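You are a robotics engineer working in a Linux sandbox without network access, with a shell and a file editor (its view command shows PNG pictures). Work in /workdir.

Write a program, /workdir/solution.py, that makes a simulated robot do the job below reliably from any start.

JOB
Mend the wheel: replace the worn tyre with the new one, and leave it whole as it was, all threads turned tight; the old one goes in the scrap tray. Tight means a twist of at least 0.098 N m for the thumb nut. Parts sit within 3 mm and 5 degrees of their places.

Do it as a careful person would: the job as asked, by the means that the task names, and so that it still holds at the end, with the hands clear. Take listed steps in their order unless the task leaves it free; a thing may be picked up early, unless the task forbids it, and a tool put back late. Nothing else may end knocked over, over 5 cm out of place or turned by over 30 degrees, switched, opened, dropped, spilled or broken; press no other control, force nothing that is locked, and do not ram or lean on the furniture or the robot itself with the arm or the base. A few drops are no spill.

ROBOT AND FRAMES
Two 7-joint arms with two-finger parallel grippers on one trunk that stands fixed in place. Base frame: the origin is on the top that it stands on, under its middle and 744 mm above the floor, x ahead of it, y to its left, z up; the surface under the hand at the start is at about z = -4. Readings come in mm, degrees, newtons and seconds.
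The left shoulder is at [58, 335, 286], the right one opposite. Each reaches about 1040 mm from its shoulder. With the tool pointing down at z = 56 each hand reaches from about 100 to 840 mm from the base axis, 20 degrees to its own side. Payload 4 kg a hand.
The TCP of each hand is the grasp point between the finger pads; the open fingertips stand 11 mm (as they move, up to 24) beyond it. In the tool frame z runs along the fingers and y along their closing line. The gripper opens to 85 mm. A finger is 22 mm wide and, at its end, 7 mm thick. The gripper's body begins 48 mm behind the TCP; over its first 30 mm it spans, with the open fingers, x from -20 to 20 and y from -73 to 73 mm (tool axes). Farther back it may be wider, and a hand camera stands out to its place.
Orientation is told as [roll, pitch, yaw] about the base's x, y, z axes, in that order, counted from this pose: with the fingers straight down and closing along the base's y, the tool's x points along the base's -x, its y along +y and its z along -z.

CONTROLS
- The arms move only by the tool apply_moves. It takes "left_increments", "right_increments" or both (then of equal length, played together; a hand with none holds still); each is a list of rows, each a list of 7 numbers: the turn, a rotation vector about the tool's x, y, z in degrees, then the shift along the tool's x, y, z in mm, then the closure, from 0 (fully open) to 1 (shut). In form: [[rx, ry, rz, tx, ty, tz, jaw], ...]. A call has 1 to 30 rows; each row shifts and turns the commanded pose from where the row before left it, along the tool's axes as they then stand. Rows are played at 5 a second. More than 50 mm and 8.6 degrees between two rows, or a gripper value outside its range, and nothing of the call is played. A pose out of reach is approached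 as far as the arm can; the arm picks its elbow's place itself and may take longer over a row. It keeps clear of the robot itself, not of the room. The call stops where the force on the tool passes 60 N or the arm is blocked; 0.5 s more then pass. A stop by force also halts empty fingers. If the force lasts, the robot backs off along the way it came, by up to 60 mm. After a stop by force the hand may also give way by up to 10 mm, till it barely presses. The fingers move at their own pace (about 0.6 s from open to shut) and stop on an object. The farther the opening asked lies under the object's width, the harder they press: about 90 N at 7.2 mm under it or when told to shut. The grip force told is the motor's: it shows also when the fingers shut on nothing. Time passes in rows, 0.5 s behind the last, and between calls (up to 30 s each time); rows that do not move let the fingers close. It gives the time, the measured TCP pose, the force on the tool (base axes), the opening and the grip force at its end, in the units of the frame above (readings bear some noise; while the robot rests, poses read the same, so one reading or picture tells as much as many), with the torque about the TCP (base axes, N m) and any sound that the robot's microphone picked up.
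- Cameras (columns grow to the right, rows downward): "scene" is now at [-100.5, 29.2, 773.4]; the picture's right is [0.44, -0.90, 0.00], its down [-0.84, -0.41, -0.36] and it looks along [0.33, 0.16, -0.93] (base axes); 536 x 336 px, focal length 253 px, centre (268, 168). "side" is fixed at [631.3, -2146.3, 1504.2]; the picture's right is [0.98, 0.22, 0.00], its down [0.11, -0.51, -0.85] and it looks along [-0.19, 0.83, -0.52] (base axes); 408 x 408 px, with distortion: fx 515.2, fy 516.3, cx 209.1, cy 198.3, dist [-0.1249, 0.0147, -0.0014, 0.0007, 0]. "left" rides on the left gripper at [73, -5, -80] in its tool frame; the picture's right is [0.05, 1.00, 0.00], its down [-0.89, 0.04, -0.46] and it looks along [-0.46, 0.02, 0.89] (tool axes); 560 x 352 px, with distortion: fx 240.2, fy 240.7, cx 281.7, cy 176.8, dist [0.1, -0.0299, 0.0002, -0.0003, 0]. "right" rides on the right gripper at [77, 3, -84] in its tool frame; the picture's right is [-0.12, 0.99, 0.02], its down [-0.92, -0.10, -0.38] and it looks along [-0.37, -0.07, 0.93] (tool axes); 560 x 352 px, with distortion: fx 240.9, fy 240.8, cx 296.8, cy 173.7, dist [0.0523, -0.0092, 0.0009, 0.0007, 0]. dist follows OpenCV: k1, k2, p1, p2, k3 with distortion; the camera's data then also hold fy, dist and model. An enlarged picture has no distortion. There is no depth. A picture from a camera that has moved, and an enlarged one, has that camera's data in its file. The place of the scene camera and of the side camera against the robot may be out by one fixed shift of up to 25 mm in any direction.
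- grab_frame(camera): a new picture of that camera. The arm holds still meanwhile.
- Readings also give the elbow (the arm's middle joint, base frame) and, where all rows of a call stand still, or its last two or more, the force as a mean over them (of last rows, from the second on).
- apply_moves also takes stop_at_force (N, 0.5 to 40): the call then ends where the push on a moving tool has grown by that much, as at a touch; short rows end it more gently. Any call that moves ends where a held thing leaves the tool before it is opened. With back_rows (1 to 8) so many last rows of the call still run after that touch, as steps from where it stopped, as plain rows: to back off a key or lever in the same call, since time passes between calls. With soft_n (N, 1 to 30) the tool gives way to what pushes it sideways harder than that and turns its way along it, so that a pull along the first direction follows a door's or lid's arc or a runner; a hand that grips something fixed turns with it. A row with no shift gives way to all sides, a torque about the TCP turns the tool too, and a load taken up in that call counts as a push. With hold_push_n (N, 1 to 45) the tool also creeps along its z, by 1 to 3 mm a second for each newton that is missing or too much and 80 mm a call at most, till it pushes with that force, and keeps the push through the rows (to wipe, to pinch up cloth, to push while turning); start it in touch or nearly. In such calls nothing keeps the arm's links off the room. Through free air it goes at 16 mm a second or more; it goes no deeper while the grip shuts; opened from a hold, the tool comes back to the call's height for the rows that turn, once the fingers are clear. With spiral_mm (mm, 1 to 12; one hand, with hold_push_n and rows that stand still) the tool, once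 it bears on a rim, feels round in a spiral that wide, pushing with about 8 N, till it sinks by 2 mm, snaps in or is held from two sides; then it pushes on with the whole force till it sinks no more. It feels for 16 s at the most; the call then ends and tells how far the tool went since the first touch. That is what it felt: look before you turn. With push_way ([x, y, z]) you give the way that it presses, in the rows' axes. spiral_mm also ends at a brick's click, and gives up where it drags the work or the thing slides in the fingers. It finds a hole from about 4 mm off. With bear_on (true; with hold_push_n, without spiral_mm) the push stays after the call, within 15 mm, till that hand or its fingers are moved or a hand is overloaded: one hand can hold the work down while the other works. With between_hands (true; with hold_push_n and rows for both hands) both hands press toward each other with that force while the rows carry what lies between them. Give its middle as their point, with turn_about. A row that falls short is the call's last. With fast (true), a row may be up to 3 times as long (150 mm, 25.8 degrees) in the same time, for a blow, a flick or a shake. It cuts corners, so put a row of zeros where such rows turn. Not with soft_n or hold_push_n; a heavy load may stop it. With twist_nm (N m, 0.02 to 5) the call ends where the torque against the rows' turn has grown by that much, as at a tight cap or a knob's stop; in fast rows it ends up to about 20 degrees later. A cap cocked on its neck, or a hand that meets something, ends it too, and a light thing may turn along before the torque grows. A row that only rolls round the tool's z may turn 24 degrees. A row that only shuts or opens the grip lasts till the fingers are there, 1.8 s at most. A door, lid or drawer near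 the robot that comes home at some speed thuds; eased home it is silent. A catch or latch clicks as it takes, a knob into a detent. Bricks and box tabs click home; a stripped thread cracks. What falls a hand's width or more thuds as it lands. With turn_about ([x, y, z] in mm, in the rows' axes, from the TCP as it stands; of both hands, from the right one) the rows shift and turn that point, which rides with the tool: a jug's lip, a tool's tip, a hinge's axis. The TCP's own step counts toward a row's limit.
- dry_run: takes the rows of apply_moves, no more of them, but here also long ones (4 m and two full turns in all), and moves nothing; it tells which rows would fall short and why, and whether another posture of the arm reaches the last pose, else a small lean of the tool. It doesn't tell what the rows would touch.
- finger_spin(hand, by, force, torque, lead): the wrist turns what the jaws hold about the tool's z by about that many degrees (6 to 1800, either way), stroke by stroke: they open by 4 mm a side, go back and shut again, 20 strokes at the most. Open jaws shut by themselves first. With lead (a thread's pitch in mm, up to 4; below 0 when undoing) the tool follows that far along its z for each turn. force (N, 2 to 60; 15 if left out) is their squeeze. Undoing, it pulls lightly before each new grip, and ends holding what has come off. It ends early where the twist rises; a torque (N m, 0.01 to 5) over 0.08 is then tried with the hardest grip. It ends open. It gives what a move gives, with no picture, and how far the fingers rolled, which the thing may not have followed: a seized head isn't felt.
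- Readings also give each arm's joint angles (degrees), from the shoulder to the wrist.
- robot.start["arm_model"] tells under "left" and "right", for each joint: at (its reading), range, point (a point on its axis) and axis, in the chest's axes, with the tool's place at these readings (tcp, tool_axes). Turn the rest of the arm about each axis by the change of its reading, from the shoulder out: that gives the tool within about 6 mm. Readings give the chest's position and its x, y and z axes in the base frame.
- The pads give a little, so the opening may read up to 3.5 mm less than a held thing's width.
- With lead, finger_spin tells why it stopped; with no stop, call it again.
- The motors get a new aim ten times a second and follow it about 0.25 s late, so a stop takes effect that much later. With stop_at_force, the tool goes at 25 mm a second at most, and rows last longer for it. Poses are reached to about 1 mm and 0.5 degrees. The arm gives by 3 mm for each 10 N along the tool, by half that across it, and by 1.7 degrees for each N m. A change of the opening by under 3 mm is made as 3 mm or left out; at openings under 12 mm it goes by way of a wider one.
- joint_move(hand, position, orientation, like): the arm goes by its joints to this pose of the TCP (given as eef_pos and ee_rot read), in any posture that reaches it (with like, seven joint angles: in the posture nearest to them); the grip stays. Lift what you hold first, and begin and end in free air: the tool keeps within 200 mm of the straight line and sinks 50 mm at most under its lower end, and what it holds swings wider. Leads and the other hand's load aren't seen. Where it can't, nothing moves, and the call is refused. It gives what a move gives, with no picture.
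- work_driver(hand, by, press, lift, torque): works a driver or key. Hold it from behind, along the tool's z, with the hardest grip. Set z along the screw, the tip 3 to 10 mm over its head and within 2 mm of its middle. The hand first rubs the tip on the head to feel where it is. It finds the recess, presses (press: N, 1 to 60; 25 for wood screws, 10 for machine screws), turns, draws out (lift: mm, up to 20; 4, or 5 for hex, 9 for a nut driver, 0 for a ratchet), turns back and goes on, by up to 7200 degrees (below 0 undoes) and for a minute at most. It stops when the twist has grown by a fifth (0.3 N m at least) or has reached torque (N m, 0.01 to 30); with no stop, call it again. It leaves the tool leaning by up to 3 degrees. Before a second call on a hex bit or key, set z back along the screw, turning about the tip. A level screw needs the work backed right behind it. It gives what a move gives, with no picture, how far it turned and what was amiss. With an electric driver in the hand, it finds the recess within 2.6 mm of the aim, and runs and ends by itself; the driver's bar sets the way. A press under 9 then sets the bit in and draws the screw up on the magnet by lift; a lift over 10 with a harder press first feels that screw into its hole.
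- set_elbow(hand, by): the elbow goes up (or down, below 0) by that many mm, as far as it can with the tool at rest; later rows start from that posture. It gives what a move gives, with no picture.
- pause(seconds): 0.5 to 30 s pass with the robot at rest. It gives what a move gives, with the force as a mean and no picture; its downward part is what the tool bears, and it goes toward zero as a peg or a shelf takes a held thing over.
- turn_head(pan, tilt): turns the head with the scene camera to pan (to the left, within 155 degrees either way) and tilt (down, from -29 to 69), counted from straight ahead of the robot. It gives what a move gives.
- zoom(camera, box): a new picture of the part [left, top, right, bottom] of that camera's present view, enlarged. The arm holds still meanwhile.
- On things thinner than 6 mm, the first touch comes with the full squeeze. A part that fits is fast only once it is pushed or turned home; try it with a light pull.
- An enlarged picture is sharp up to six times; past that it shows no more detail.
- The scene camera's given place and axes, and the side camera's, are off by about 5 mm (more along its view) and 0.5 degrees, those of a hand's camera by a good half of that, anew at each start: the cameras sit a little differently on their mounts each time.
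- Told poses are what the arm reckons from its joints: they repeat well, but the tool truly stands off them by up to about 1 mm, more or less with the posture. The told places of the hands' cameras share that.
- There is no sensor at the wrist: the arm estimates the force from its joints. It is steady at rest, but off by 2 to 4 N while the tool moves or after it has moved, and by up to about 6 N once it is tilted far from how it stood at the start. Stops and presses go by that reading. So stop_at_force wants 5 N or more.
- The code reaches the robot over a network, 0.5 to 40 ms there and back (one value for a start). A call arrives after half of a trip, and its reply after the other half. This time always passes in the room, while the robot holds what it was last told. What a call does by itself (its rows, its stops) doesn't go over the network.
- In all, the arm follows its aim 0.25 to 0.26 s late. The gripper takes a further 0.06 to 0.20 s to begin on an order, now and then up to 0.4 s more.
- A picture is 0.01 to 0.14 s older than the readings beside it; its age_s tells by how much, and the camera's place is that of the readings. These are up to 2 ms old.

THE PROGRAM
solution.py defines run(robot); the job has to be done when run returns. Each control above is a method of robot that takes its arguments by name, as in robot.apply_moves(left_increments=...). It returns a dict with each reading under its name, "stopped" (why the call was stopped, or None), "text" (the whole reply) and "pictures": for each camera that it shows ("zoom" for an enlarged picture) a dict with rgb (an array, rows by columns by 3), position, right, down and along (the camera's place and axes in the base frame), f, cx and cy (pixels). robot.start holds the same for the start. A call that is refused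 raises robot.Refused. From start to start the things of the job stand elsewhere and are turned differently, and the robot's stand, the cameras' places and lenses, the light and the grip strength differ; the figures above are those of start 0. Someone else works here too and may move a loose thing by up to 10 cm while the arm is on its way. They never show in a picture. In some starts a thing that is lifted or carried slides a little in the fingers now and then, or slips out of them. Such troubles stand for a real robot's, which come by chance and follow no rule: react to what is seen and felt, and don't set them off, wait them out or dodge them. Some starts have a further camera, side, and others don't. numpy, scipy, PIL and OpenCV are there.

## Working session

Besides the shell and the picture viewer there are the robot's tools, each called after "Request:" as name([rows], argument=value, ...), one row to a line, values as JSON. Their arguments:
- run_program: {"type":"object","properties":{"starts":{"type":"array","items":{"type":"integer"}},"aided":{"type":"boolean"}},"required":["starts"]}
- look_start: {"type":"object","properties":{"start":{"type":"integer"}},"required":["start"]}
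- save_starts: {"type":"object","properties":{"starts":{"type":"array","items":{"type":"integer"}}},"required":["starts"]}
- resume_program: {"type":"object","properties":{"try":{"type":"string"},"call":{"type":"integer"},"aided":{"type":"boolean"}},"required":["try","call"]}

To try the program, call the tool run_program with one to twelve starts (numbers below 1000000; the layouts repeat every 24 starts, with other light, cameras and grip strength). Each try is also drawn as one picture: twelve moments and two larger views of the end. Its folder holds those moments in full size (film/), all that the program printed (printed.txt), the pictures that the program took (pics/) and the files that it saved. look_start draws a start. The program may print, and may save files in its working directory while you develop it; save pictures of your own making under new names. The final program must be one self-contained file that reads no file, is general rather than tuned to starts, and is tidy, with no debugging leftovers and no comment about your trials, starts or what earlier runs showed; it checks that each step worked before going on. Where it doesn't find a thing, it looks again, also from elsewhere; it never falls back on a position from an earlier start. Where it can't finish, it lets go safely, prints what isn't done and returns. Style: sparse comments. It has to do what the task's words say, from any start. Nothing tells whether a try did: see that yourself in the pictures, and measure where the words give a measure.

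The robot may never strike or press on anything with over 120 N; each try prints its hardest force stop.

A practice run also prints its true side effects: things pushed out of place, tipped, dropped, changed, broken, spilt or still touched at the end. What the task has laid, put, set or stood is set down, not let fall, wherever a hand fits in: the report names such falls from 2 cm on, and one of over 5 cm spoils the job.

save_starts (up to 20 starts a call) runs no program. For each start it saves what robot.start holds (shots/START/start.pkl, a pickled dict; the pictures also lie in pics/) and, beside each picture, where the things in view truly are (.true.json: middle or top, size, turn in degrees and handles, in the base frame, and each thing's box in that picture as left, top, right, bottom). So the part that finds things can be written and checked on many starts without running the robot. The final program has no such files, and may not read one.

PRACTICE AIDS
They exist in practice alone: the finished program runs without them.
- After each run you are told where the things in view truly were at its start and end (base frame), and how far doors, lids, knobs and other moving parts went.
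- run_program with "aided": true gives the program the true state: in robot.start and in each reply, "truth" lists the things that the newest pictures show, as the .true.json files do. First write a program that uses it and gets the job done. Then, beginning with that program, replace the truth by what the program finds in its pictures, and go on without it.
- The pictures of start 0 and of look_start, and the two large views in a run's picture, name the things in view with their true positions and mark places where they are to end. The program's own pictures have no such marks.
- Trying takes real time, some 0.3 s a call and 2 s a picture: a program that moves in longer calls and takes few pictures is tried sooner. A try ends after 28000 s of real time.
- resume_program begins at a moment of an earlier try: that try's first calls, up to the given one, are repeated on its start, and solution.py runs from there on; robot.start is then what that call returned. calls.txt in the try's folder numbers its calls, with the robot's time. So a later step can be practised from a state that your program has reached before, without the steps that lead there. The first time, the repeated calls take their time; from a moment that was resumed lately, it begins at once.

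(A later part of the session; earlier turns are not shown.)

```bash
cd /workdir && wc -l src/* && cat src/70_repair.py
```

```text
   71 src/10_base.py
   73 src/15_dev.py
   52 src/20_view.py
  183 src/30_shapes.py
  225 src/35_finding.py
  210 src/40_bodies.py
  196 src/50_arm.py
  316 src/60_scene.py
  526 src/70_repair.py
 1852 total


# Per kind: width between the pads, fingertips over the foot, and the grip's distance from the middle.
GRIPS = {"cap": (20, 2.6, 0), "nut": (34, 1.8, 0), "spacer": (26, 1.2, 0), "rim": (35.6, 30, 0), "tyre": (26.6, 12.4, 62.5)}
# Where the parts come to rest on the axle before they are turned or pressed home.
RESTS = {**SEATS, "nut": THREAD_START, "cap": AXLE_TIP - 4}
PITCH, TIGHT, LOOSENING, CAP_PUSH, FIRM_PINCH = 1.25, 0.25, 1.2, 46.0, 13.0


def grip_width(thing):
    return GRIPS[thing.kind][0] * thing.shape.scale


def gape(thing):
    return grip_width(thing) + (13 if thing.kind == "tyre" else 18)


def planned_grasp(thing, lean, side):
    """The pose of a level thing in the frame of the tool that holds it."""
    width, height, offset = np.array(GRIPS[thing.kind]) * thing.shape.scale
    axes = pointing_down(0.0, lean)
    tcp = (height + 11 * abs(np.sin(np.radians(lean)))) * UP - axes @ [0, side * offset, fingertip(width)]
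    return Pose(np.zeros(3)).within(tcp, axes)


def surroundings(shape, pose, margin):
    ring = (shape.radius + margin) * heading(np.arange(0.0, 360, 30))
    return pose.place(np.vstack([ring - margin / 2 * UP, ring + min(shape.height, 27) * UP, [(shape.height + margin) * UP]]))


class Repair(Scene):
    """The steps of the job."""

    def __init__(self, robot):
        super().__init__(robot)
        self.fitter = self.helper = None
        self.spoilt_spots = []

    def prepare(self):
        self.survey()
        self.helper, self.fitter = sorted(self.arms, key=lambda arm: length(SHOULDERS[arm.side] - self.hub))
        for arm in self.arms:
            self.unfold(arm)
        glimpses = []
        with suppress(Stuck):
            if self.visit(self.helper, self.on_axle(30), 150):
                glimpses.append(self.helper.look(self.on_axle(30) + 105 * heading(np.arange(0.0, 360, 30))))
        self.rest(self.helper)
        self.overviews.append(self.hand_view(self.helper))
        self.measure_wheel(self.fitter)
        error = self.touch_cap(9) - self.on_axle(CAP_TOP)[2]
        log("cap touch", error)  # dev
        if abs(error) > 12:
            raise Stuck("the axle cap is not where it was seen")
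        self.hub = self.hub + error * UP
        self.fitter.mount_error[2] -= error
        for view in glimpses:
            wheel = fit(view, Shape("wheel", self.scale, self.dots), Pose(self.hub), freedoms(4, 4, 4))
            log("helper", wheel.at - self.hub, wheel.support)  # dev
            if wheel.support > 0.5:
                self.helper.mount_error[:3] = view.tool.T @ (self.hub - wheel.at)
        self.settle_sizes()
        for thing in (self.new, self.tray):
            if thing.pose is None:
                self.search(thing)
                self.chart()

    def stance(self, arm, thing, grasp, at, lean, like=None):
        """The best yaw in which to hold a thing at a place, and the room that it leaves."""
        yaws = (yaw_of(arm.aim_axes) if like is None else like) + np.arange(-180.0, 180, 7.5)
        axes = pointing_down(yaws, lean)
        ignore = [thing] + [other for other in self.loose() if other.body().distance(at + UP) < 0]
        space = self.space(arm, ignore, hand_balls(gape(thing), arm.mount.at), length((at - self.hub)[:2]) > 60, False)
        room = np.min([space.room(at + lift * UP - axes @ grasp.at, axes) for lift in (0, 45, 95)], 0)
        merit = np.minimum(room, 16) + 0.1 * np.minimum(room, 40) - 0.06 * abs(yaws - yaws[24])
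        if self.tray in ignore:
            merit += 3 * abs(np.sin(2 * np.radians(yaws - yaw_of(self.tray.pose.axes))))
        best = np.argmax(merit - 100 * (room < 3))
        return yaws[best], room[best]

    def choose_hold(self, thing, places, arms):
        """An arm, lean and grasp that serve at all the places, or None."""
        options = []
        for arm in arms:
            for lean in (0.0, -12.0, -22.0):
                for side in (1, -1) if thing.kind == "tyre" else (1,):
                    grasp = planned_grasp(thing, lean, side)
                    yaws, rooms = np.transpose([self.stance(arm, thing, grasp, at, lean) for at in places])
                    ease = min(rooms.min(), 20) - 0.01 * abs(yaws - yaw_of(arm.aim_axes)).sum()
                    options.append((ease, rooms.min(), arm, lean, grasp))
                _, room, *hold = max(options, key=lambda option: option[0])
                if room > 12:
                    return hold
        return hold if room > 3 else None

    def free_spot(self, thing, holds):
        """Bare bench near the wheel where each of the holds has room for the thing."""
        bench = self.bench
        wood, shown = bench.woods(bench.tint(self.face(self.hub)))
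        taken = ndimage.binary_opening(shown & ~wood, iterations=2) | ~(bench.bare | wood) | (bench.margin(bench.cells) < 30)
        clear = ndimage.distance_transform_edt(~taken) * bench.STEP
        for body in [other.body(12) for other in self.loose([thing])] + self.wheel_bodies(8) + self.spoilt_spots + self.fixtures:
            clear = np.minimum(clear, body.distance(bench.cells))
        cells, clear = bench.cells[::3, ::3].reshape(-1, 3), clear[::3, ::3].ravel() - thing.shape.radius
        cost = length(cells - self.hub) - 4 * np.minimum(clear, 35) - np.minimum(bench.margin(cells), 130)
        for k in np.argsort(np.where(clear > 8, cost, np.inf))[:min(np.sum(clear > 8), 500)]:
            if all(self.stance(arm, thing, grasp, cells[k], lean)[1] > 12 for arm, lean, grasp in holds):
                return cells[k]
        raise Stuck(f"there is no room on the bench for the {thing.name}")

    def examine(self, arm, thing, pose, freedom, margin=12):
        view = arm.look(surroundings(thing.shape, pose, margin))
        seen = sight(view, thing.shape, pose, freedom)
        keep("examine", view, thing, pose, seen)  # dev
        log("examine", thing.name, seen.at - pose.at, seen.support, off(thing, seen))  # dev
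        return seen

    def check_grasp(self, arm, thing, view=None):
        """Sees how the thing sits in the fingers now."""
        pose = arm.grasp.carried_by(arm.tcp, arm.axes)
        view = view or arm.look(surroundings(thing.shape, pose, 14))
        pose = arm.grasp.carried_by(view.tcp, view.tool)
        twist = 2.0 * (thing is self.rim)
        steady = sight(view, thing.shape, pose, freedoms(0.6, 0.6, 0, 0.2, 0.2, twist, view.tool), 400)
        shifted = sight(view, thing.shape, pose, freedoms(3, 1, 4, 4, 7, twist, view.tool), 4000)
        seen = shifted if shifted.support > steady.support + 0.15 else steady
        log("grasp", thing.name, view.tool.T @ (steady.at - pose.at), steady.support, view.tool.T @ (shifted.at - pose.at), shifted.support, off(thing, seen))  # dev
        keep("grasp", view, thing, pose, seen)  # dev
        if seen.support > 0.45:
            arm.grasp = seen.within(view.tcp, view.tool)
        return seen.support > 0.45

    def probe(self, arm, z, force=9.0, step=3.0):
        """Goes down or up to a height, or until something really resists."""
        free = arm.force[2]
        for _ in range(5):
            before = arm.tcp[2]
            if arm.move(at_height(arm.aim, z), step=step, touch=force):
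                break
            if abs(before - arm.tcp[2]) < 0.8 or abs(arm.force[2] - free) > force - 2:
                break

    def locate(self, thing):
        """Finds a loose thing from close by."""
        for searched in (False, True):
            if searched:
                self.search(thing)
            for arm in sorted(self.arms, key=lambda arm: arm in self.resting):
                if self.visit(arm, thing.pose.at, 150 if thing.shape.radius > 60 else 120):
                    if self.spot(thing, [self.hand_view(arm)], thing.pose.at, 170):
                        return
                    break
        raise Missed(f"the {thing.name} could not be made out")

    def pick(self, thing, arm, lean, grasp):
        """Closes the fingers on a thing and lifts it clear."""
        clear = thing.shape.height - GRIPS[thing.kind][1] * self.scale + 10
        if thing.mounted:
            clear = max(clear, self.on_axle(AXLE_TIP - GRIPS[thing.kind][1] + 10)[2] - thing.pose.at[2])
        yaw, _ = self.stance(arm, thing, grasp, thing.pose.at, lean, thing.last_yaw)
        axes = pointing_down(yaw, lean)
        arm.jaws(gape(thing))
        self.travel(arm, thing.pose.at + clear * UP - axes @ grasp.at, yaw, lean)
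        slack = 1.0 if thing.mounted else 3.0
        seen = self.examine(arm, thing, thing.pose, freedoms(slack, slack, 0.3, about_z=3 * (thing is self.rim)))
        if seen.support > 0.5:
            thing.pose = Pose(at_height(seen.at, thing.pose.at[2]), seen.axes)
        elif not thing.mounted:
            raise Missed(f"the {thing.name} is no longer where it was")
        tcp = thing.pose.at - axes @ grasp.at
        arm.move(at_height(tcp, arm.aim[2]))
        self.probe(arm, tcp[2], 10, 5)
        if arm.tcp[2] > tcp[2] + 3:
            arm.move(tcp + clear * UP)
            thing.last_yaw = yaw + 60
            raise Missed(f"the fingers met something beside the {thing.name}")
        arm.settle(tcp, axes, 0.6)
        arm.jaws(grip_width(thing) - thing.pinch)
        if not arm.holds(grip_width(thing)):
            arm.release(gape(thing))
            arm.rise(clear)
            raise Missed(f"the fingers did not close on the {thing.name}")
        arm.load, arm.grasp = thing.shape, thing.pose.within(arm.tcp, arm.axes)
        arm.grasp.at[1] = grasp.at[1]
        if thing.mounted:
            self.draw_off(arm, thing)
        else:
            arm.rise(25, 12)

    def draw_off(self, arm, thing):
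        """Lifts a held part along the axle until it is free of it."""
        top = arm.aim[2] + self.on_axle(AXLE_TIP + 9)[2] - arm.grasp.carried_by(arm.aim, arm.aim_axes).at[2]
        thing.mounted = False
        if thing is self.cap:
            arm.move(at_height(arm.aim, top + 8), step=2)
        else:
            self.probe(arm, top, 16 if thing is self.nut else 3 * thing.pinch, 5)
        if arm.tcp[2] < top - 4:
            thing.mounted, thing.pinch = True, FIRM_PINCH
            self.let_go(arm, thing, top + 10)
            raise Missed(f"the {thing.name} does not come off")

    def carry(self, arm, thing, at, over, like=None):
        """Brings a held thing over a place."""
        lean = float(np.clip(round(arm.lean()), -25, 25))
        yaw, room = self.stance(arm, thing, arm.grasp, at, lean, like)
        if room < 0:
            raise Missed(f"the {thing.name} can't be brought to its place in this grasp")
        self.travel(arm, at + over * UP - pointing_down(yaw, lean) @ arm.grasp.at, yaw, lean)

    def level_axes(self, arm):
        """Tool axes that hold the load level."""
        tilt = np.cross(arm.aim_axes @ arm.grasp.axes[:, 2], UP)
        return turn(np.degrees(tilt) * (length(tilt) * arm.load.radius > 0.9)) @ arm.aim_axes

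    def set_down(self, arm, thing, at):
        """Lowers a held thing until it stands, and lets go; tells whether it got down."""
        axes = self.level_axes(arm)
        tcp, above = at - axes @ arm.grasp.at, arm.aim[2]
        arm.move(at_height(tcp, above), axes)
        self.probe(arm, tcp[2] + 5, step=5)
        self.probe(arm, tcp[2] - 5, 7, 1.2)
        standing = arm.grasp.carried_by(arm.tcp, arm.axes)
        log("set down", thing.name, standing.at - at)  # dev
        if standing.at[2] > at[2] + 4.5:
            arm.move(at_height(arm.aim, above))
            return False
        thing.pose, thing.last_yaw = Pose(at_height(standing.at, at[2]), turn(yaw_of(standing.axes) * UP)), yaw_of(arm.axes)
        self.let_go(arm, thing, arm.tcp[2] + 30)
        return True

    def let_go(self, arm, thing, z):
        arm.move(at_height(arm.aim, arm.tcp[2]))
        arm.release(grip_width(thing) + 10)
        arm.move(at_height(arm.aim, z), step=12)

    def lay_aside(self, arm, thing, next_holds=()):
        hold = arm, float(round(arm.lean())), arm.grasp
        for _ in range(4):
            kept = []
            if self.rim.mounted and self.worn.mounted:
                spot = self.free_spot(self.rim, [(self.fitter, 0.0, planned_grasp(self.rim, 0, 1))])
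                kept = [Drum(spot, self.rim.shape.radius + 12, 40)]
            self.spoilt_spots += kept
            spot = self.free_spot(thing, [hold, *next_holds])
            self.spoilt_spots = [body for body in self.spoilt_spots if body not in kept]
            self.carry(arm, thing, spot, 28)
            self.check_grasp(arm, thing)
            if self.set_down(arm, thing, spot):
                return
            self.spoilt_spots.append(Drum(spot, 10, 40))
        raise Stuck(f"the {thing.name} could not be set down")

    def scrap(self, arm, thing):
        for _ in range(4):
            aimed = self.tray.pose.at
            self.carry(arm, thing, aimed, 85)
            if not self.spot(self.tray, [self.hand_view(arm)], aimed, 150):
                self.spot(self.tray, [self.bench.tint(self.face(aimed))], aimed, 150)
            elif length(self.tray.pose.at - aimed) < 25:
                break
        else:
            raise Missed("the scrap tray is no longer where it was")
        floor = self.tray.pose.at + TRAY_FLOOR * self.scale * UP
        self.carry(arm, thing, floor, 38)
        self.check_grasp(arm, thing)
        away = at_height(arm.aim_axes @ arm.grasp.at, 0)
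        if not self.set_down(arm, thing, floor + 3 * away / length(away)):
            raise Missed("the worn tyre does not go down into the tray")
        arm.rise(45)
        seen = self.examine(arm, thing, thing.pose, freedoms(3, 3, 2, 2, 2))
        if seen.support > 0.5 and (seen.tilt() > 4.5 or length(seen.at - floor) > 30):
            raise Missed("the worn tyre does not lie flat in the tray")

    def thread_on(self, arm, thing, rest):
        """Lowers a held part onto the axle, feeling for the way in; tells whether it got to where it rests."""
        axes = self.level_axes(arm)
        tcp = rest - axes @ arm.grasp.at
        entry = tcp[2] + self.on_axle(HUB_TOP if thing.kind == "tyre" else AXLE_TIP)[2] - rest[2]
        arm.move(at_height(tcp, arm.aim[2]), axes)
        arm.settle(at_height(tcp, entry + 5), axes)
        self.probe(arm, entry - 7, step=1.5)
        if max(entry - 5.5, tcp[2] + 1.8) < arm.tcp[2] < entry + 6:
            log("spiral", thing.name, arm.tcp[2] - entry)  # dev
            arm.play([[0, 0, 0, 0, 0, 0, 1 - arm.width / 85]] * 5, hold_push_n=9, spiral_mm=4)
            arm.check_load()
        if arm.tcp[2] < entry - 2.2:
            self.probe(arm, tcp[2] - 4, 11, 3.5)
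        if thing is self.cap and arm.tcp[2] < entry - 1:
            arm.move(arm.aim - 7 * UP, step=1.5, touch=25)
        log("mount", thing.name, arm.tcp - tcp)  # dev
        return arm.tcp[2] < min(tcp[2] + 4, entry - 2)

    def mount(self, arm, thing):
        rest = self.on_axle(RESTS[thing.kind])
        like = yaw_of(arm.aim_axes) - yaw_of(arm.aim_axes @ arm.grasp.axes) if thing.kind not in ("tyre", "nut") else None
        self.carry(arm, thing, rest, self.on_axle(AXLE_TIP + 14)[2] - rest[2], like)
        above = arm.aim[2]
        for _ in range(3):
            if not self.check_grasp(arm, thing) or length(turn_between(arm.aim_axes, self.level_axes(arm))) > 12:
                raise Missed(f"the {thing.name} sits badly in the fingers")
            if self.thread_on(arm, thing, rest):
                break
            arm.move(at_height(arm.aim, above), step=6)
        else:
            raise Missed(f"the {thing.name} does not go onto the axle")
        thing.pose = Pose(rest, turn(yaw_of(arm.axes @ arm.grasp.axes) * UP))
        thing.last_yaw = yaw_of(arm.axes)
        self.let_go(arm, thing, self.on_axle(CAP_TOP + 12)[2] + fingertip(30))
        if not self.seated(arm, thing, thing.pose):
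            raise Missed(f"the {thing.name} is not in its seat")

    def seated(self, arm, thing, seat):
        seen = self.examine(arm, thing, seat, freedoms(1, 1, 2, 1, 1, 6 * (thing is self.rim)))
        thing.mounted = seen.support > 0.45 and length(seen.at - seat.at) < (6 if thing is self.cap else 3.5)
        if thing.mounted:
            thing.pose = Pose(seat.at, turn(yaw_of(seen.axes) * UP))
        return thing.mounted

    def on_wheel(self, thing):
        """Looks whether a part last known at the wheel sits on the axle."""
        if length((thing.pose.at - self.hub)[:2]) > 45:
            return False
        seat = Pose(self.on_axle(RESTS[thing.kind]), thing.pose.axes)
        self.visit(self.fitter, seat.at, self.on_axle(135)[2] - seat.at[2])
        return self.seated(self.fitter, thing, seat)

    def shift(self, thing, put):
        """Takes a thing from wherever it is and puts it: on the axle, in the tray or aside."""
        for attempt in range(8):
            try:
                if self.shift_once(thing, put):
                    return
                trouble = Stuck(f"the {thing.name} is out of reach")
            except Missed as error:
                trouble = error
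                log("TROUBLE", error)  # dev
                with suppress(Missed):
                    self.free_hands(thing)
        raise Stuck(str(trouble))

    def shift_once(self, thing, put):
        arm = next((arm for arm in self.arms if arm.load is thing.shape), None)
        if arm is None:
            if not thing.mounted and self.on_wheel(thing) and put == self.mount:
                return True
            if not thing.mounted:
                self.locate(thing)
            goals = {self.mount: [self.on_axle(SEATS[thing.kind])], self.scrap: [self.tray.pose.at]}.get(put, [])
            able = [self.fitter, self.helper][:2 if thing.kind == "tyre" else 1]
            hold = self.choose_hold(thing, [thing.pose.at] + goals, able)
            if hold is None:
                first, second = self.choose_hold(thing, [thing.pose.at], self.arms), self.choose_hold(thing, goals or [self.hub], able)
                if first is None or second is None:
                    raise Stuck(f"the {thing.name} is out of reach")
                self.pick(thing, *first)
                self.lay_aside(first[0], thing, [second])
                return False
            log("hold", thing.name, hold[0].side, hold[1], hold[2].at)  # dev
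            arm = hold[0]
            self.pick(thing, *hold)
        put(arm, thing)
        return True

    def free_hands(self, thing):
        """After a mishap: notes where a thing fell, or lays it down if it is still held."""
        for arm in self.arms:
            if arm.load is not None:
                self.lay_aside(arm, thing)
            elif arm.lost_at is not None:
                thing.pose, arm.lost_at = Pose(at_height(arm.lost_at, self.bench.z), thing.pose.axes), None
                thing.pinch = FIRM_PINCH
                arm.jaws(gape(thing))
                arm.move(at_height(arm.aim, max(arm.aim[2], self.on_axle(CAP_TOP + 36)[2])))

    def turning_arc(self):
        """The middle and the width of the widest range of yaws that the fitter has over the axle."""
        yaws = np.arange(0.0, 360, 5)
        space = self.space(self.fitter, balls=hand_balls(52, self.fitter.mount.at), wheel=False, other=False)
        blocked = yaws[space.room(self.on_axle(92), pointing_down(yaws)) < 10]
        slack = abs(wrap(yaws[:, None] - blocked)).min(1, initial=180)
        return yaws[slack.argmax()], float(np.clip(2 * slack.max() - 20, 30, 90))

    def spin_nut(self, way, torque):
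        """Turns the nut (way 1 does it up) until it is tight or at the thread's end; tells what was felt."""
        arm, grasp = self.fitter, planned_grasp(self.nut, 0, 1)
        middle, stroke = self.turning_arc()
        axes = pointing_down(middle + way * stroke / 2)
        arm.jaws(grip_width(self.nut) + 12)
        self.travel(arm, self.on_axle(AXLE_TIP + 10) - axes @ grasp.at, yaw_of(axes))
        height = self.nut_height()
        self.probe(arm, (self.on_axle(height) - axes @ grasp.at)[2], 10, 5)
        turns = 9 if way > 0 else max(THREAD_START - height, 0.5) * self.scale / PITCH + 0.5
        for _ in range(int(turns * 360 / stroke) + 1):
            tcp = self.on_axle(np.clip(height, SEATS["nut"], THREAD_START)) - axes @ grasp.at
            arm.settle(tcp, axes, 1.0)
            arm.call("finger_spin", by=way * stroke, lead=way * PITCH, torque=torque)
            arm.width = arm.opening - 6 * (arm.squeeze > 8)
            height -= arm.reply["fingers rolled"] / 360 * PITCH / self.scale
            if arm.stopped:
                break
        return arm.stopped or ""

    def nut_height(self):
        """How high on the axle the nut is seen."""
        shape = self.nut.shape
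        view = self.fitter.look(surroundings(shape, Pose(self.on_axle(67)), 14))
        seen = max((sight(view, shape, Pose(self.on_axle(height)), freedoms(0.5, 0.5, 1), 100)
                    for height in np.arange(SEATS["nut"], THREAD_START + 3, 2.0)), key=lambda pose: pose.support)
        ray = seen.at - view.eye
        z = view.eye[2] + ray[2] * ((self.hub - view.eye)[:2] @ ray[:2]) / (ray[:2] @ ray[:2])
        log("nut height", (z - self.hub[2]) / self.scale, seen.support, off(self.nut, Pose(at_height(self.hub, z))))  # dev
        keep("height", view, self.nut, self.nut.pose, seen)  # dev
        if seen.support < 0.4:
            raise Missed("the thumb nut is not on the axle")
        self.nut.pose = Pose(at_height(self.hub, z))
        return (z - self.hub[2]) / self.scale

    def clear_axle(self):
        self.fitter.release(grip_width(self.nut) + 12)
        self.fitter.move(at_height(self.fitter.aim, self.on_axle(AXLE_TIP + 12)[2] + fingertip(40)), step=12)

    def undo_nut(self):
        arm = self.fitter
        for _ in range(6):
            self.spin_nut(-1, LOOSENING)
            arm.jaws(grip_width(self.nut) - self.nut.pinch)
            arm.load, arm.grasp = self.nut.shape, planned_grasp(self.nut, 0, 1)
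            try:
                self.draw_off(arm, self.nut)
            except Missed:
                self.free_hands(self.nut)
            if not self.nut.mounted:
                return self.shift(self.nut, self.lay_aside)
        raise Stuck("the thumb nut does not come undone")

    def tighten_nut(self):
        for _ in range(4):
            felt = self.spin_nut(1, TIGHT)
            self.clear_axle()
            if "torque asked for" in felt:
                if self.nut_height() < SEATS["nut"] + 2.5:
                    return
                self.spin_nut(-1, LOOSENING)
                self.probe(self.fitter, self.fitter.aim[2] - 8)
                self.clear_axle()
        raise Stuck("the thumb nut does not come tight")

    def touch_cap(self, force):
        """Presses on the cap with shut fingers and tells the height of its top."""
        arm = self.fitter
        arm.jaws(0)
        top = self.on_axle(CAP_TOP) + fingertip(0) * UP
        yaw, _ = self.stance(arm, self.cap, planned_grasp(self.cap, 0, 1), self.on_axle(CAP_TOP), 0)
        self.travel(arm, top + 16 * UP, yaw)
        arm.settle(top + 14 * UP)
        free = arm.force[2]
        self.probe(arm, top[2] - 14, 8, 1.2)
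        for _ in range(6):
            missing = force - (arm.force[2] - free)
            if missing < 4:
                break
            arm.move(arm.aim - min(0.28 * missing, 7) * UP, step=1.2)
        if force > 15:
            arm.move(at_height(arm.aim, arm.tcp[2] - 2.5), step=3)
        height = arm.tcp[2] - fingertip(0)
        arm.move(at_height(arm.aim, arm.tcp[2] + 16))
        return height

    def press_cap(self):
        for push in (CAP_PUSH, CAP_PUSH + 7):
            proud = self.touch_cap(push) - self.on_axle(CAP_TOP)[2]
            log("cap proud", proud)  # dev
            if abs(proud) < 1.2:
                return
        raise Stuck("the axle cap does not go home")

    def withdraw(self):
        """Puts down whatever is held and takes both hands clear."""
        for arm in self.arms:
            for thing in self.things:
                if arm.load is thing.shape:
                    with suppress(Stuck):
                        self.lay_aside(arm, thing)
                if arm.load is thing.shape:
                    with suppress(Stuck):
                        above = arm.aim[2]
                        self.probe(arm, self.bench.z + 15)
                        self.let_go(arm, thing, above)
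            if self.wall is not None and arm not in self.resting:
                with suppress(Stuck):
                    self.rest(arm)

    def steps(self):
        return [
            ("find the wheel, the new tyre and the tray", self.prepare),
            ("pull off the axle cap", lambda: self.shift(self.cap, self.lay_aside)),
            ("undo the thumb nut", self.undo_nut),
            ("take off the spacer", lambda: self.shift(self.spacer, self.lay_aside)),
            ("take off the outer rim", lambda: self.shift(self.rim, self.lay_aside)),
            ("put the worn tyre in the scrap tray", lambda: self.shift(self.worn, self.scrap)),
            ("fit the new tyre", lambda: self.shift(self.new, self.mount)),
            ("refit the outer rim", lambda: self.shift(self.rim, self.mount)),
            ("refit the spacer", lambda: self.shift(self.spacer, self.mount)),
            ("refit the thumb nut", lambda: self.shift(self.nut, self.mount)),
            ("tighten the thumb nut", self.tighten_nut),
            ("refit the axle cap", lambda: self.shift(self.cap, self.mount)),
            ("press the axle cap home", self.press_cap),
        ]


def run(robot):
    robot = Spy(robot)  # dev
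    repair = Repair(robot)
    steps = repair.steps()
    if "RESUME" in globals(): repair, steps = load_state(robot)  # dev
    try:
        while steps:
            log("STEP", steps[0][0], "call", _calls[0], "real", round(time.time() - _t0))  # dev
            save_state(repair, 13 - len(steps))  # dev
            steps[0][1]()
            steps.pop(0)
        print("The wheel is mended and the worn tyre is in the scrap tray.")
    except (Stuck, robot.Refused) as trouble:
        print(f"Stopped: {trouble}. Not done: {'; '.join(name for name, _ in steps)}.")
    repair.withdraw()
```

```bash
cd /workdir && cat src/60_scene.py
```

```text
class Thing:
    def __init__(self, name, kind, mounted=False):
        self.name, self.kind, self.mounted = name, kind, mounted
        self.shape, self.pose = Shape(kind, USUAL_SCALE), None
        self.last_yaw, self.fallen, self.grip = None, False, 55.0 if kind == "cap" else 36.0

    def body(self, margin=0.0):
        if self.kind == "tray":
            half = TRAY_HALF * self.shape.scale + margin
            corners = [(x, y, z) for x in (-half, half) for y in (-half, half) for z in (0, self.shape.height)]
            return Block(self.pose.place(np.array(corners)), [*heading(yaw_of(self.pose.axes) + np.arange(8) * 45.0), UP])
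        return Drum(self.pose.at, self.shape.radius + margin, self.pose.at[2] + self.shape.height)


class Scene:
    """What is known of the bench and the things on it, and how the arms get about there."""

    def __init__(self, robot):
        self.robot = robot
        self.arms = [Arm(robot, side) for side in SHOULDERS]
        self.resting = set()
        self.cap, self.nut = Thing("axle cap", "cap", True), Thing("thumb nut", "nut", True)
        self.spacer, self.rim = Thing("spacer", "spacer", True), Thing("outer rim", "rim", True)
        self.worn, self.new = Thing("worn tyre", "tyre", True), Thing("new tyre", "tyre")
        self.tray = Thing("scrap tray", "tray")
        self.things = [self.cap, self.nut, self.spacer, self.rim, self.worn, self.new, self.tray]
        self.hub = self.bench = self.wall = self.wheel_view = None
        self.scale, self.dots = USUAL_SCALE, None
        self.head_error = np.zeros(3)
        self.overviews, self.fixtures = [], []

    def on_axle(self, height):
        return self.hub + height * self.scale * UP

    def loose(self, but=()):
        return [thing for thing in self.things if thing.pose is not None and not thing.mounted and thing not in but
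                and all(arm.load is not thing.shape for arm in self.arms)]

    def wheel_bodies(self, margin=0.0):
        top = 90 if self.cap.mounted else AXLE_TIP
        return [Drum(self.hub, radius * self.scale + margin, self.on_axle(height)[2]) for radius, height in ((77, 30), (27, top))]

    def solids(self, but):
        """The exact bulk of the axle, the inner rim and every part but one."""
        solids = [Drum(self.hub, 3.5, self.on_axle(AXLE_TIP)[2]), Drum(self.hub, 48.2 * self.scale, self.on_axle(HUB_TOP)[2]),
                  Drum(self.hub, 56.7 * self.scale, self.hub[2])]
        return solids + [Drum(thing.pose.at, outer, thing.pose.at[2] + top, inner)
                         for thing in self.things if thing is not but for inner, outer, _, top in thing.shape.solids]

    def ground(self, but, near, reach):
        """A function for the height of whatever would bear a falling thing near a point."""
        cells = grid(at_height(near, self.bench.z), reach + 100, 2.0)
        heights = self.bench.z + TRAY_FLOOR * (self.tray.body().distance(cells) < 0)
        heights[abs(self.tray.body().distance(cells) + 2) < 2] = self.bench.z + self.tray.shape.height
        for solid in self.solids(but):
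            heights = np.where(solid.distance(cells) < 0, np.maximum(heights, solid.top), heights)
        return lambda points: heights[tuple(np.clip((points - cells[0, 0])[..., :2].T / 2 + 0.5, 0, len(cells) - 1).astype(int))].T

    def space(self, arm, ignore=(), balls=None, wheel=True, other=True):
        bench = self.bench
        tall = MAST + HEAD + [self.wall] + [body for a in self.arms if a is not arm and other for body in a.bodies()]
        ends = [Block([normal * (offset + 150)], [-normal]) for normal, offset in zip(bench.normals[2:], bench.offsets[2:])]
        low = [thing.body() for thing in self.loose(ignore)] + (self.wheel_bodies() if wheel else [])
        return Space(arm.side, arm.balls() if balls is None else balls, tall + COLUMNS + ends + self.fixtures + low, tall)

    def head_view(self, picture=None):
        view = View(picture or self.robot.grab_frame(camera="scene")["pictures"]["scene"])
        view.eye = view.eye + self.head_error
        for body in MAST + COLUMNS + self.arms[0].bodies() + self.arms[1].bodies():
            view.hide(body.corners)
        return view

    def face(self, point):
        self.robot.turn_head(pan=float(np.clip(bearing(point - (-160, 0, 0)), -150, 150)), tilt=67)
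        return self.head_view()

    def look_round(self):
        return [self.face(1000 * heading(pan)) for pan in (-105.0, 105.0, 0.0)]

    def hand_view(self, arm, around=None):
        """A picture from the hand in which the robot and its load are blanked."""
        view = arm.look(around)
        for body in MAST + COLUMNS:
            view.hide(body.corners)
        if arm.load is not None:
            for *centre, radius in load_balls(arm.load, arm.grasp):
                view.hide((centre + 1.3 * radius * BALL) @ view.tool.T + view.tcp)
        return self.bench.tint(view)

    def survey(self):
        """Finds the wheel, the bench and what stands on it with the head."""
        self.overviews = [self.head_view(self.robot.start["pictures"]["scene"])] + self.look_round()
        wheels = [(find_wheel(view), view) for view in self.overviews]
        wheel, view = max(wheels, key=lambda entry: entry[0].support if entry[0] else 0)
        if wheel is None or wheel.support < 0.1:
            raise Stuck("the wheel was not found")
        self.hub = wheel.at
        self.bench = Bench(view, self.hub)
        self.wheel_view = self.head_view(enlarge(self.robot, "scene", self.face(self.hub), self.on_axle(30) + 95 * BALL))
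        self.chart()

    def chart(self):
        """Maps the bench from the overviews."""
        self.bench.trace([self.bench.tint(view) for view in self.overviews])
        for view in self.overviews:
            self.bench.tint(view)
        self.fixtures = []
        for thing in (self.new, self.tray):
            if not thing.mounted and (thing.pose is None or not self.spot(thing, self.overviews, thing.pose.at, 40)):
                self.spot(thing, self.overviews, self.hub, 800)
        known = self.wheel_bodies(15) + [thing.body(15) for thing in self.loose()]
        blocks, self.wall = self.bench.fixtures(self.overviews, known)
        self.fixtures = blocks[:1] + [block for block in blocks[1:] if all(
            length((block.corners.mean(0) - thing.pose.at)[:2]) > thing.shape.radius + 100 for thing in self.loose())]
        log("chart", self.hub, self.bench.offsets - self.bench.normals @ self.hub, [b.corners.mean(0)[:2].round() for b in self.fixtures])  # dev

    def plausible(self, thing, pose):
        if self.bench.margin(pose.at) < 0.4 * thing.shape.radius:
            return False
        rivals = [other.body() for other in self.loose([thing]) if other.kind == thing.kind]
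        return all(body.distance(pose.at + UP) > 0.4 * thing.shape.radius - 10
                   for body in rivals + MAST + COLUMNS + [Drum(self.hub, 45, 60)] + self.fixtures[:1])

    def spot(self, thing, views, near, reach):
        """Looks for a thing on the bench in pictures; tells whether it was there."""
        near = at_height(near, self.bench.z)
        poses = [pose for view in views for pose in find(view, thing.shape, near, reach) if self.plausible(thing, pose)]
        if poses:
            pose = max(poses, key=lambda pose: pose.support)
            keeps_turn = thing.pose is not None and thing is not self.tray
            thing.pose = Pose(at_height(pose.at, near[2]), thing.pose.axes if keeps_turn else pose.axes, pose.support)
        log("spot", thing.name, *([thing.pose.at, thing.pose.support, off(thing)] if poses else ["none"]))  # dev
        return bool(poses)

    def spot_fallen(self, thing, view, near, reach):
        """Like spot, for a thing that may lie tilted or on top of others."""
        others = [other.pose.at for other in self.things if other is not thing and abs(other.shape.radius - thing.shape.radius) < 8]
        poses = [pose for pose in find_fallen(view, thing.shape, near, reach, self.ground(thing, near, reach))
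                 if self.bench.margin(pose.at) > 0 and all(length(pose.at - at) > thing.shape.radius for at in others)
                 and all(body.distance(pose.at) > -15 for body in self.fixtures)]
        if poses:
            thing.pose = max(poses, key=lambda pose: pose.support)
            thing.fallen = True
        log("fallen", thing.name, *([thing.pose.at, thing.pose.support, off(thing)] if poses else ["none"]))  # dev
        dump("fallen_" + thing.name, view=view, shape=thing.shape.__dict__, seen=thing.pose, near=near, truth=dict(_truth), scene=[(t.name, t.pose.at, t.pose.axes, t.mounted) for t in self.things])  # dev
        return bool(poses)

    def travel(self, arm, tcp, yaw, lean=0.0, ignore=()):
        """Takes the hand to a pose, clear of everything known."""
        for other in self.arms:
            if other is not arm and other not in self.resting:
                self.rest(other)
        self.resting.discard(arm)
        self.drive(arm, tcp, yaw, lean, ignore)

    def drive(self, arm, tcp, yaw, lean, ignore=()):
        for attempt in range(3):
            space = self.space(arm, ignore)
            if arm.load is None and space.gaps(arm.aim, arm.aim_axes)[1:].min() > (10 if attempt else 45):
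                arm.repose()
            space.excuse(arm.aim, arm.aim_axes)
            space.excuse(tcp, pointing_down(yaw, lean))
            heights, begin = (arm.aim[2], tcp[2]), yaw_of(arm.aim_axes)
            hang = (space.balls[:, 3] - space.balls[:, :3] @ arm.aim_axes[2]).max()
            levels = [max(heights), min(heights)] + [self.bench.z + hang + over for over in (80, 145, 220, 325)]
            levels = sorted((z for z in levels if z >= max(min(heights), self.bench.z + hang + 15)),
                            key=lambda z: round(abs(z - heights[0]) + abs(z - heights[1])))
            route = space.route((*arm.aim, begin, round(arm.lean())), (*tcp, yaw, lean), levels)
            log("route", arm.side, *(route[1:].round() if route is not None else ["none", tcp, yaw, lean]))  # dev
            if route is None:
                break
            for before, state in zip(route, route[1:]):
                if not arm.sweep(state[:3], *state[3:], before[3]):
                    break
                arm.raise_elbow()
            else:
                return
        raise Missed(f"the {arm.side} arm found no way to its work")

    def unfold(self, arm):
        """Gets a hand from wherever it starts into the open, with its wrist well inside its range."""
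        tcp = at_height(arm.aim, max(arm.aim[2], self.bench.z + 345))
        arm.move(tcp - self.wall.normals[0] * min(self.wall.distance(tcp) - 135, 0))
        begin = yaw_of(arm.aim_axes)
        surplus = arm.joints[6] - np.clip(arm.joints[6], -90, 90)
        if abs(arm.joints[2]) > 40 or abs(posture(arm.side, arm.tcp, arm.axes)[0][6]) > 150:
            arm.sweep(arm.aim, begin + 1.3 * surplus * np.sign(SHOULDERS[arm.side][1]), 0, begin)
            arm.raise_elbow()
            arm.repose()

    def rest(self, arm):
        """Parks a hand high over its own end of the bench."""
        shoulder = SHOULDERS[arm.side]
        states = np.array([(*(shoulder + radius * heading(swing))[:2], swing + 180 + roll)
                           for swing in np.arange(-150.0, 151, 10) for radius in (380, 420) for roll in (-90, -45, 0, 45, 90)])
        z = self.bench.z + 345
        places = np.column_stack([states[:, :2], np.full(len(states), z)])
        merit = (3 * np.minimum(self.space(arm).room(places, pointing_down(states[:, 2])), 28)
                 + 0.25 * np.minimum(places[:, 1] * np.sign(shoulder[1]), 680)
                 + 0.3 * np.minimum(self.bench.margin(places), 100) - 0.03 * length(places - arm.aim)
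                 - 0.1 * abs(wrap(states[:, 2] + 180 - bearing(places - shoulder))))
        for best in np.argsort(-merit)[:24:6]:
            with suppress(Stuck):
                self.drive(arm, places[best], states[best, 2], 0.0)
                self.resting.add(arm)
                return
        raise Stuck(f"the {arm.side} arm found no place to wait")

    def viewpoint(self, arm, point, height, unlike=(), leans=(0.0, -20.0)):
        """A tool pose (TCP, yaw, lean) from which the hand's camera sees a point well, or None."""
        places = np.repeat(grid(point + height * UP, 150, 25).reshape(-1, 3), 24, 0)
        yaws = np.resize(yaw_of(arm.aim_axes) + np.arange(-180.0, 180, 15), len(places))
        space = self.space(arm, other=False)
        for lean in leans:
            axes = pointing_down(yaws, lean)
            eyes = places + axes @ arm.mount.at
            rays = (point - eyes) / length(point - eyes)[:, None]
            askew = np.degrees(np.arccos(np.sum(rays * (axes @ [-0.31, 0, 0.95]), 1)))
            sight = point + (eyes - point)[:, None] * np.linspace(0.2, 0.9, 5)[:, None]
            room = space.room(places, axes)
            cost = askew + 0.06 * abs(yaws - yaw_of(arm.aim_axes)) - 0.5 * np.minimum(room, 30)
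            cost += sum(0.5 * np.maximum(110 - abs(wrap(yaws - yaw)), 0) for yaw in unlike)
            usable = (room > 12) & (askew < 24) & (np.min([body.distance(sight).min(1) for body in MAST + COLUMNS], 0) > 5)
            if usable.any():
                best = np.argmin(np.where(usable, cost, np.inf))
                return places[best], yaws[best], lean
        return None

    def visit(self, arm, point, height, **options):
        """Goes to look at a point; tells whether the arm could."""
        pose = self.viewpoint(arm, point, height, **options)
        if pose is not None:
            self.travel(arm, *pose)
        return pose is not None

    def search(self, thing):
        """Looks for a thing all over the bench, first with the head and then with the hands."""
        if self.spot(thing, [self.bench.tint(view) for view in self.look_round()], self.hub, 800):
            return
        last = self.hub if thing.pose is None else thing.pose.at
        points = grid(at_height(last, self.bench.z), 880, 220).reshape(-1, 3)
        points = points[self.bench.margin(points) > 0]
        for arm in sorted(self.arms, key=lambda arm: length(SHOULDERS[arm.side] - last)):
            covered = np.zeros(len(points), bool)
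            for k in np.argsort(length(points - last)):
                covered[k] = self.visit(arm, points[k], 220)
                view = self.hand_view(arm) if covered[k] else None
                if view and (self.spot(thing, [view], points[k], 260) or thing.fallen and self.spot_fallen(thing, view, points[k], 170)):
                    return
            points = points[~covered]
        raise Stuck(f"the {thing.name} was not found")

    def measure_wheel(self, arm):
        """Finds the wheel's place and size, and how the hand's camera sits, from several sides."""
        views, poses = [], []
        for height in (190, 125, 150, 110):
            unlike = [yaw_of(view.tool) for view in views[-2:]]
            if not self.visit(arm, self.on_axle(30), height, unlike=unlike, leans=(0.0,)):
                continue
            view = arm.look(self.on_axle(30) + 85 * heading(np.arange(0.0, 360, 30)) if views else None)
            wheel = find_wheel(view)
            if wheel is None or length((wheel.at - self.hub)[:2]) > 60:
                continue
            plain = Shape("wheel", self.scale)
            wheel = fit(view, plain, wheel, freedoms(4, 4, 7))
            dots = dot_phase(view, wheel, plain) if self.dots is None else self.dots
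            wheel = fit(view, Shape("wheel", self.scale, dots), wheel, freedoms(3, 3, 5, about_z=3))
            log("wheel", wheel.at, wheel.support, dots, yaw_of(wheel.axes))  # dev
            if wheel.support > 0.5:
                self.hub, self.dots = wheel.at, dots + yaw_of(wheel.axes)
                views.append(view)
                poses.append(wheel.at)
        if len(views) < 3:
            raise Stuck("the wheel could not be measured")
        self.adjust(arm, views, poses)

    def adjust(self, arm, views, places):
        """Fits the camera's seat and the wheel's place and size to the edges in all views together."""
        shape, edges = Shape("wheel", self.scale, self.dots), []
        for view, place in zip(views, places):
            points, pixels, normals, _ = outline(view, shape, Pose(place))
            offsets, found = nearest_edges(view, pixels, normals, 2.5)
            found &= points[:, 2] < 35
            edges.append((points[found] / self.scale, (pixels + offsets[:, None] * normals)[found], normals[found]))

        def misfit(state):
            arm.mount_error, self.hub, self.scale = state[:6], state[6:9], state[9]
            errors = [state[:6] / [3, 3, 0.3, 0.12, 0.12, 0.12]]
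            for view, (points, pixels, normals), twist in zip(views, edges, state[10:]):
                arm.remount(view)
                errors.append(np.sum((view.project(self.hub + self.scale * points @ turn(twist * UP)) - pixels) * normals, 1))
            return np.hstack(errors)

        state = np.array([*arm.mount_error, *self.hub, self.scale] + [0.0] * len(views))
        state = least_squares(misfit, least_squares(misfit, state).x, loss="soft_l1", f_scale=0.7).x
        log("adjust", state[:9], round(state[9] * 1000), np.median(abs(misfit(state))))  # dev
        if np.median(abs(misfit(state))) > 1.5 or not 0.8 < self.scale < 1.15:
            raise Stuck("the views of the wheel don't agree")

    def settle_sizes(self):
        """Carries the wheel's measures over to its parts, the bench and the head's camera."""
        for thing in self.things:
            thing.shape = Shape(thing.kind, self.scale, self.dots if thing is self.rim else None)
            if thing.mounted:
                thing.pose = Pose(self.on_axle(SEATS[thing.kind]))
        view = self.wheel_view
        wheel = fit(view, Shape("wheel", self.scale, self.dots), find_wheel(view) or Pose(self.bench.middle),
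                    freedoms(3, 3, 14, axes=view.axes))
        self.head_error = self.hub - wheel.at
        log("head error", self.head_error, wheel.support)  # dev
        for view in self.overviews[:4]:
            view.eye = view.eye + self.head_error
        self.bench.lay_out(self.hub, self.on_axle(BENCH)[2])
        self.chart()
```

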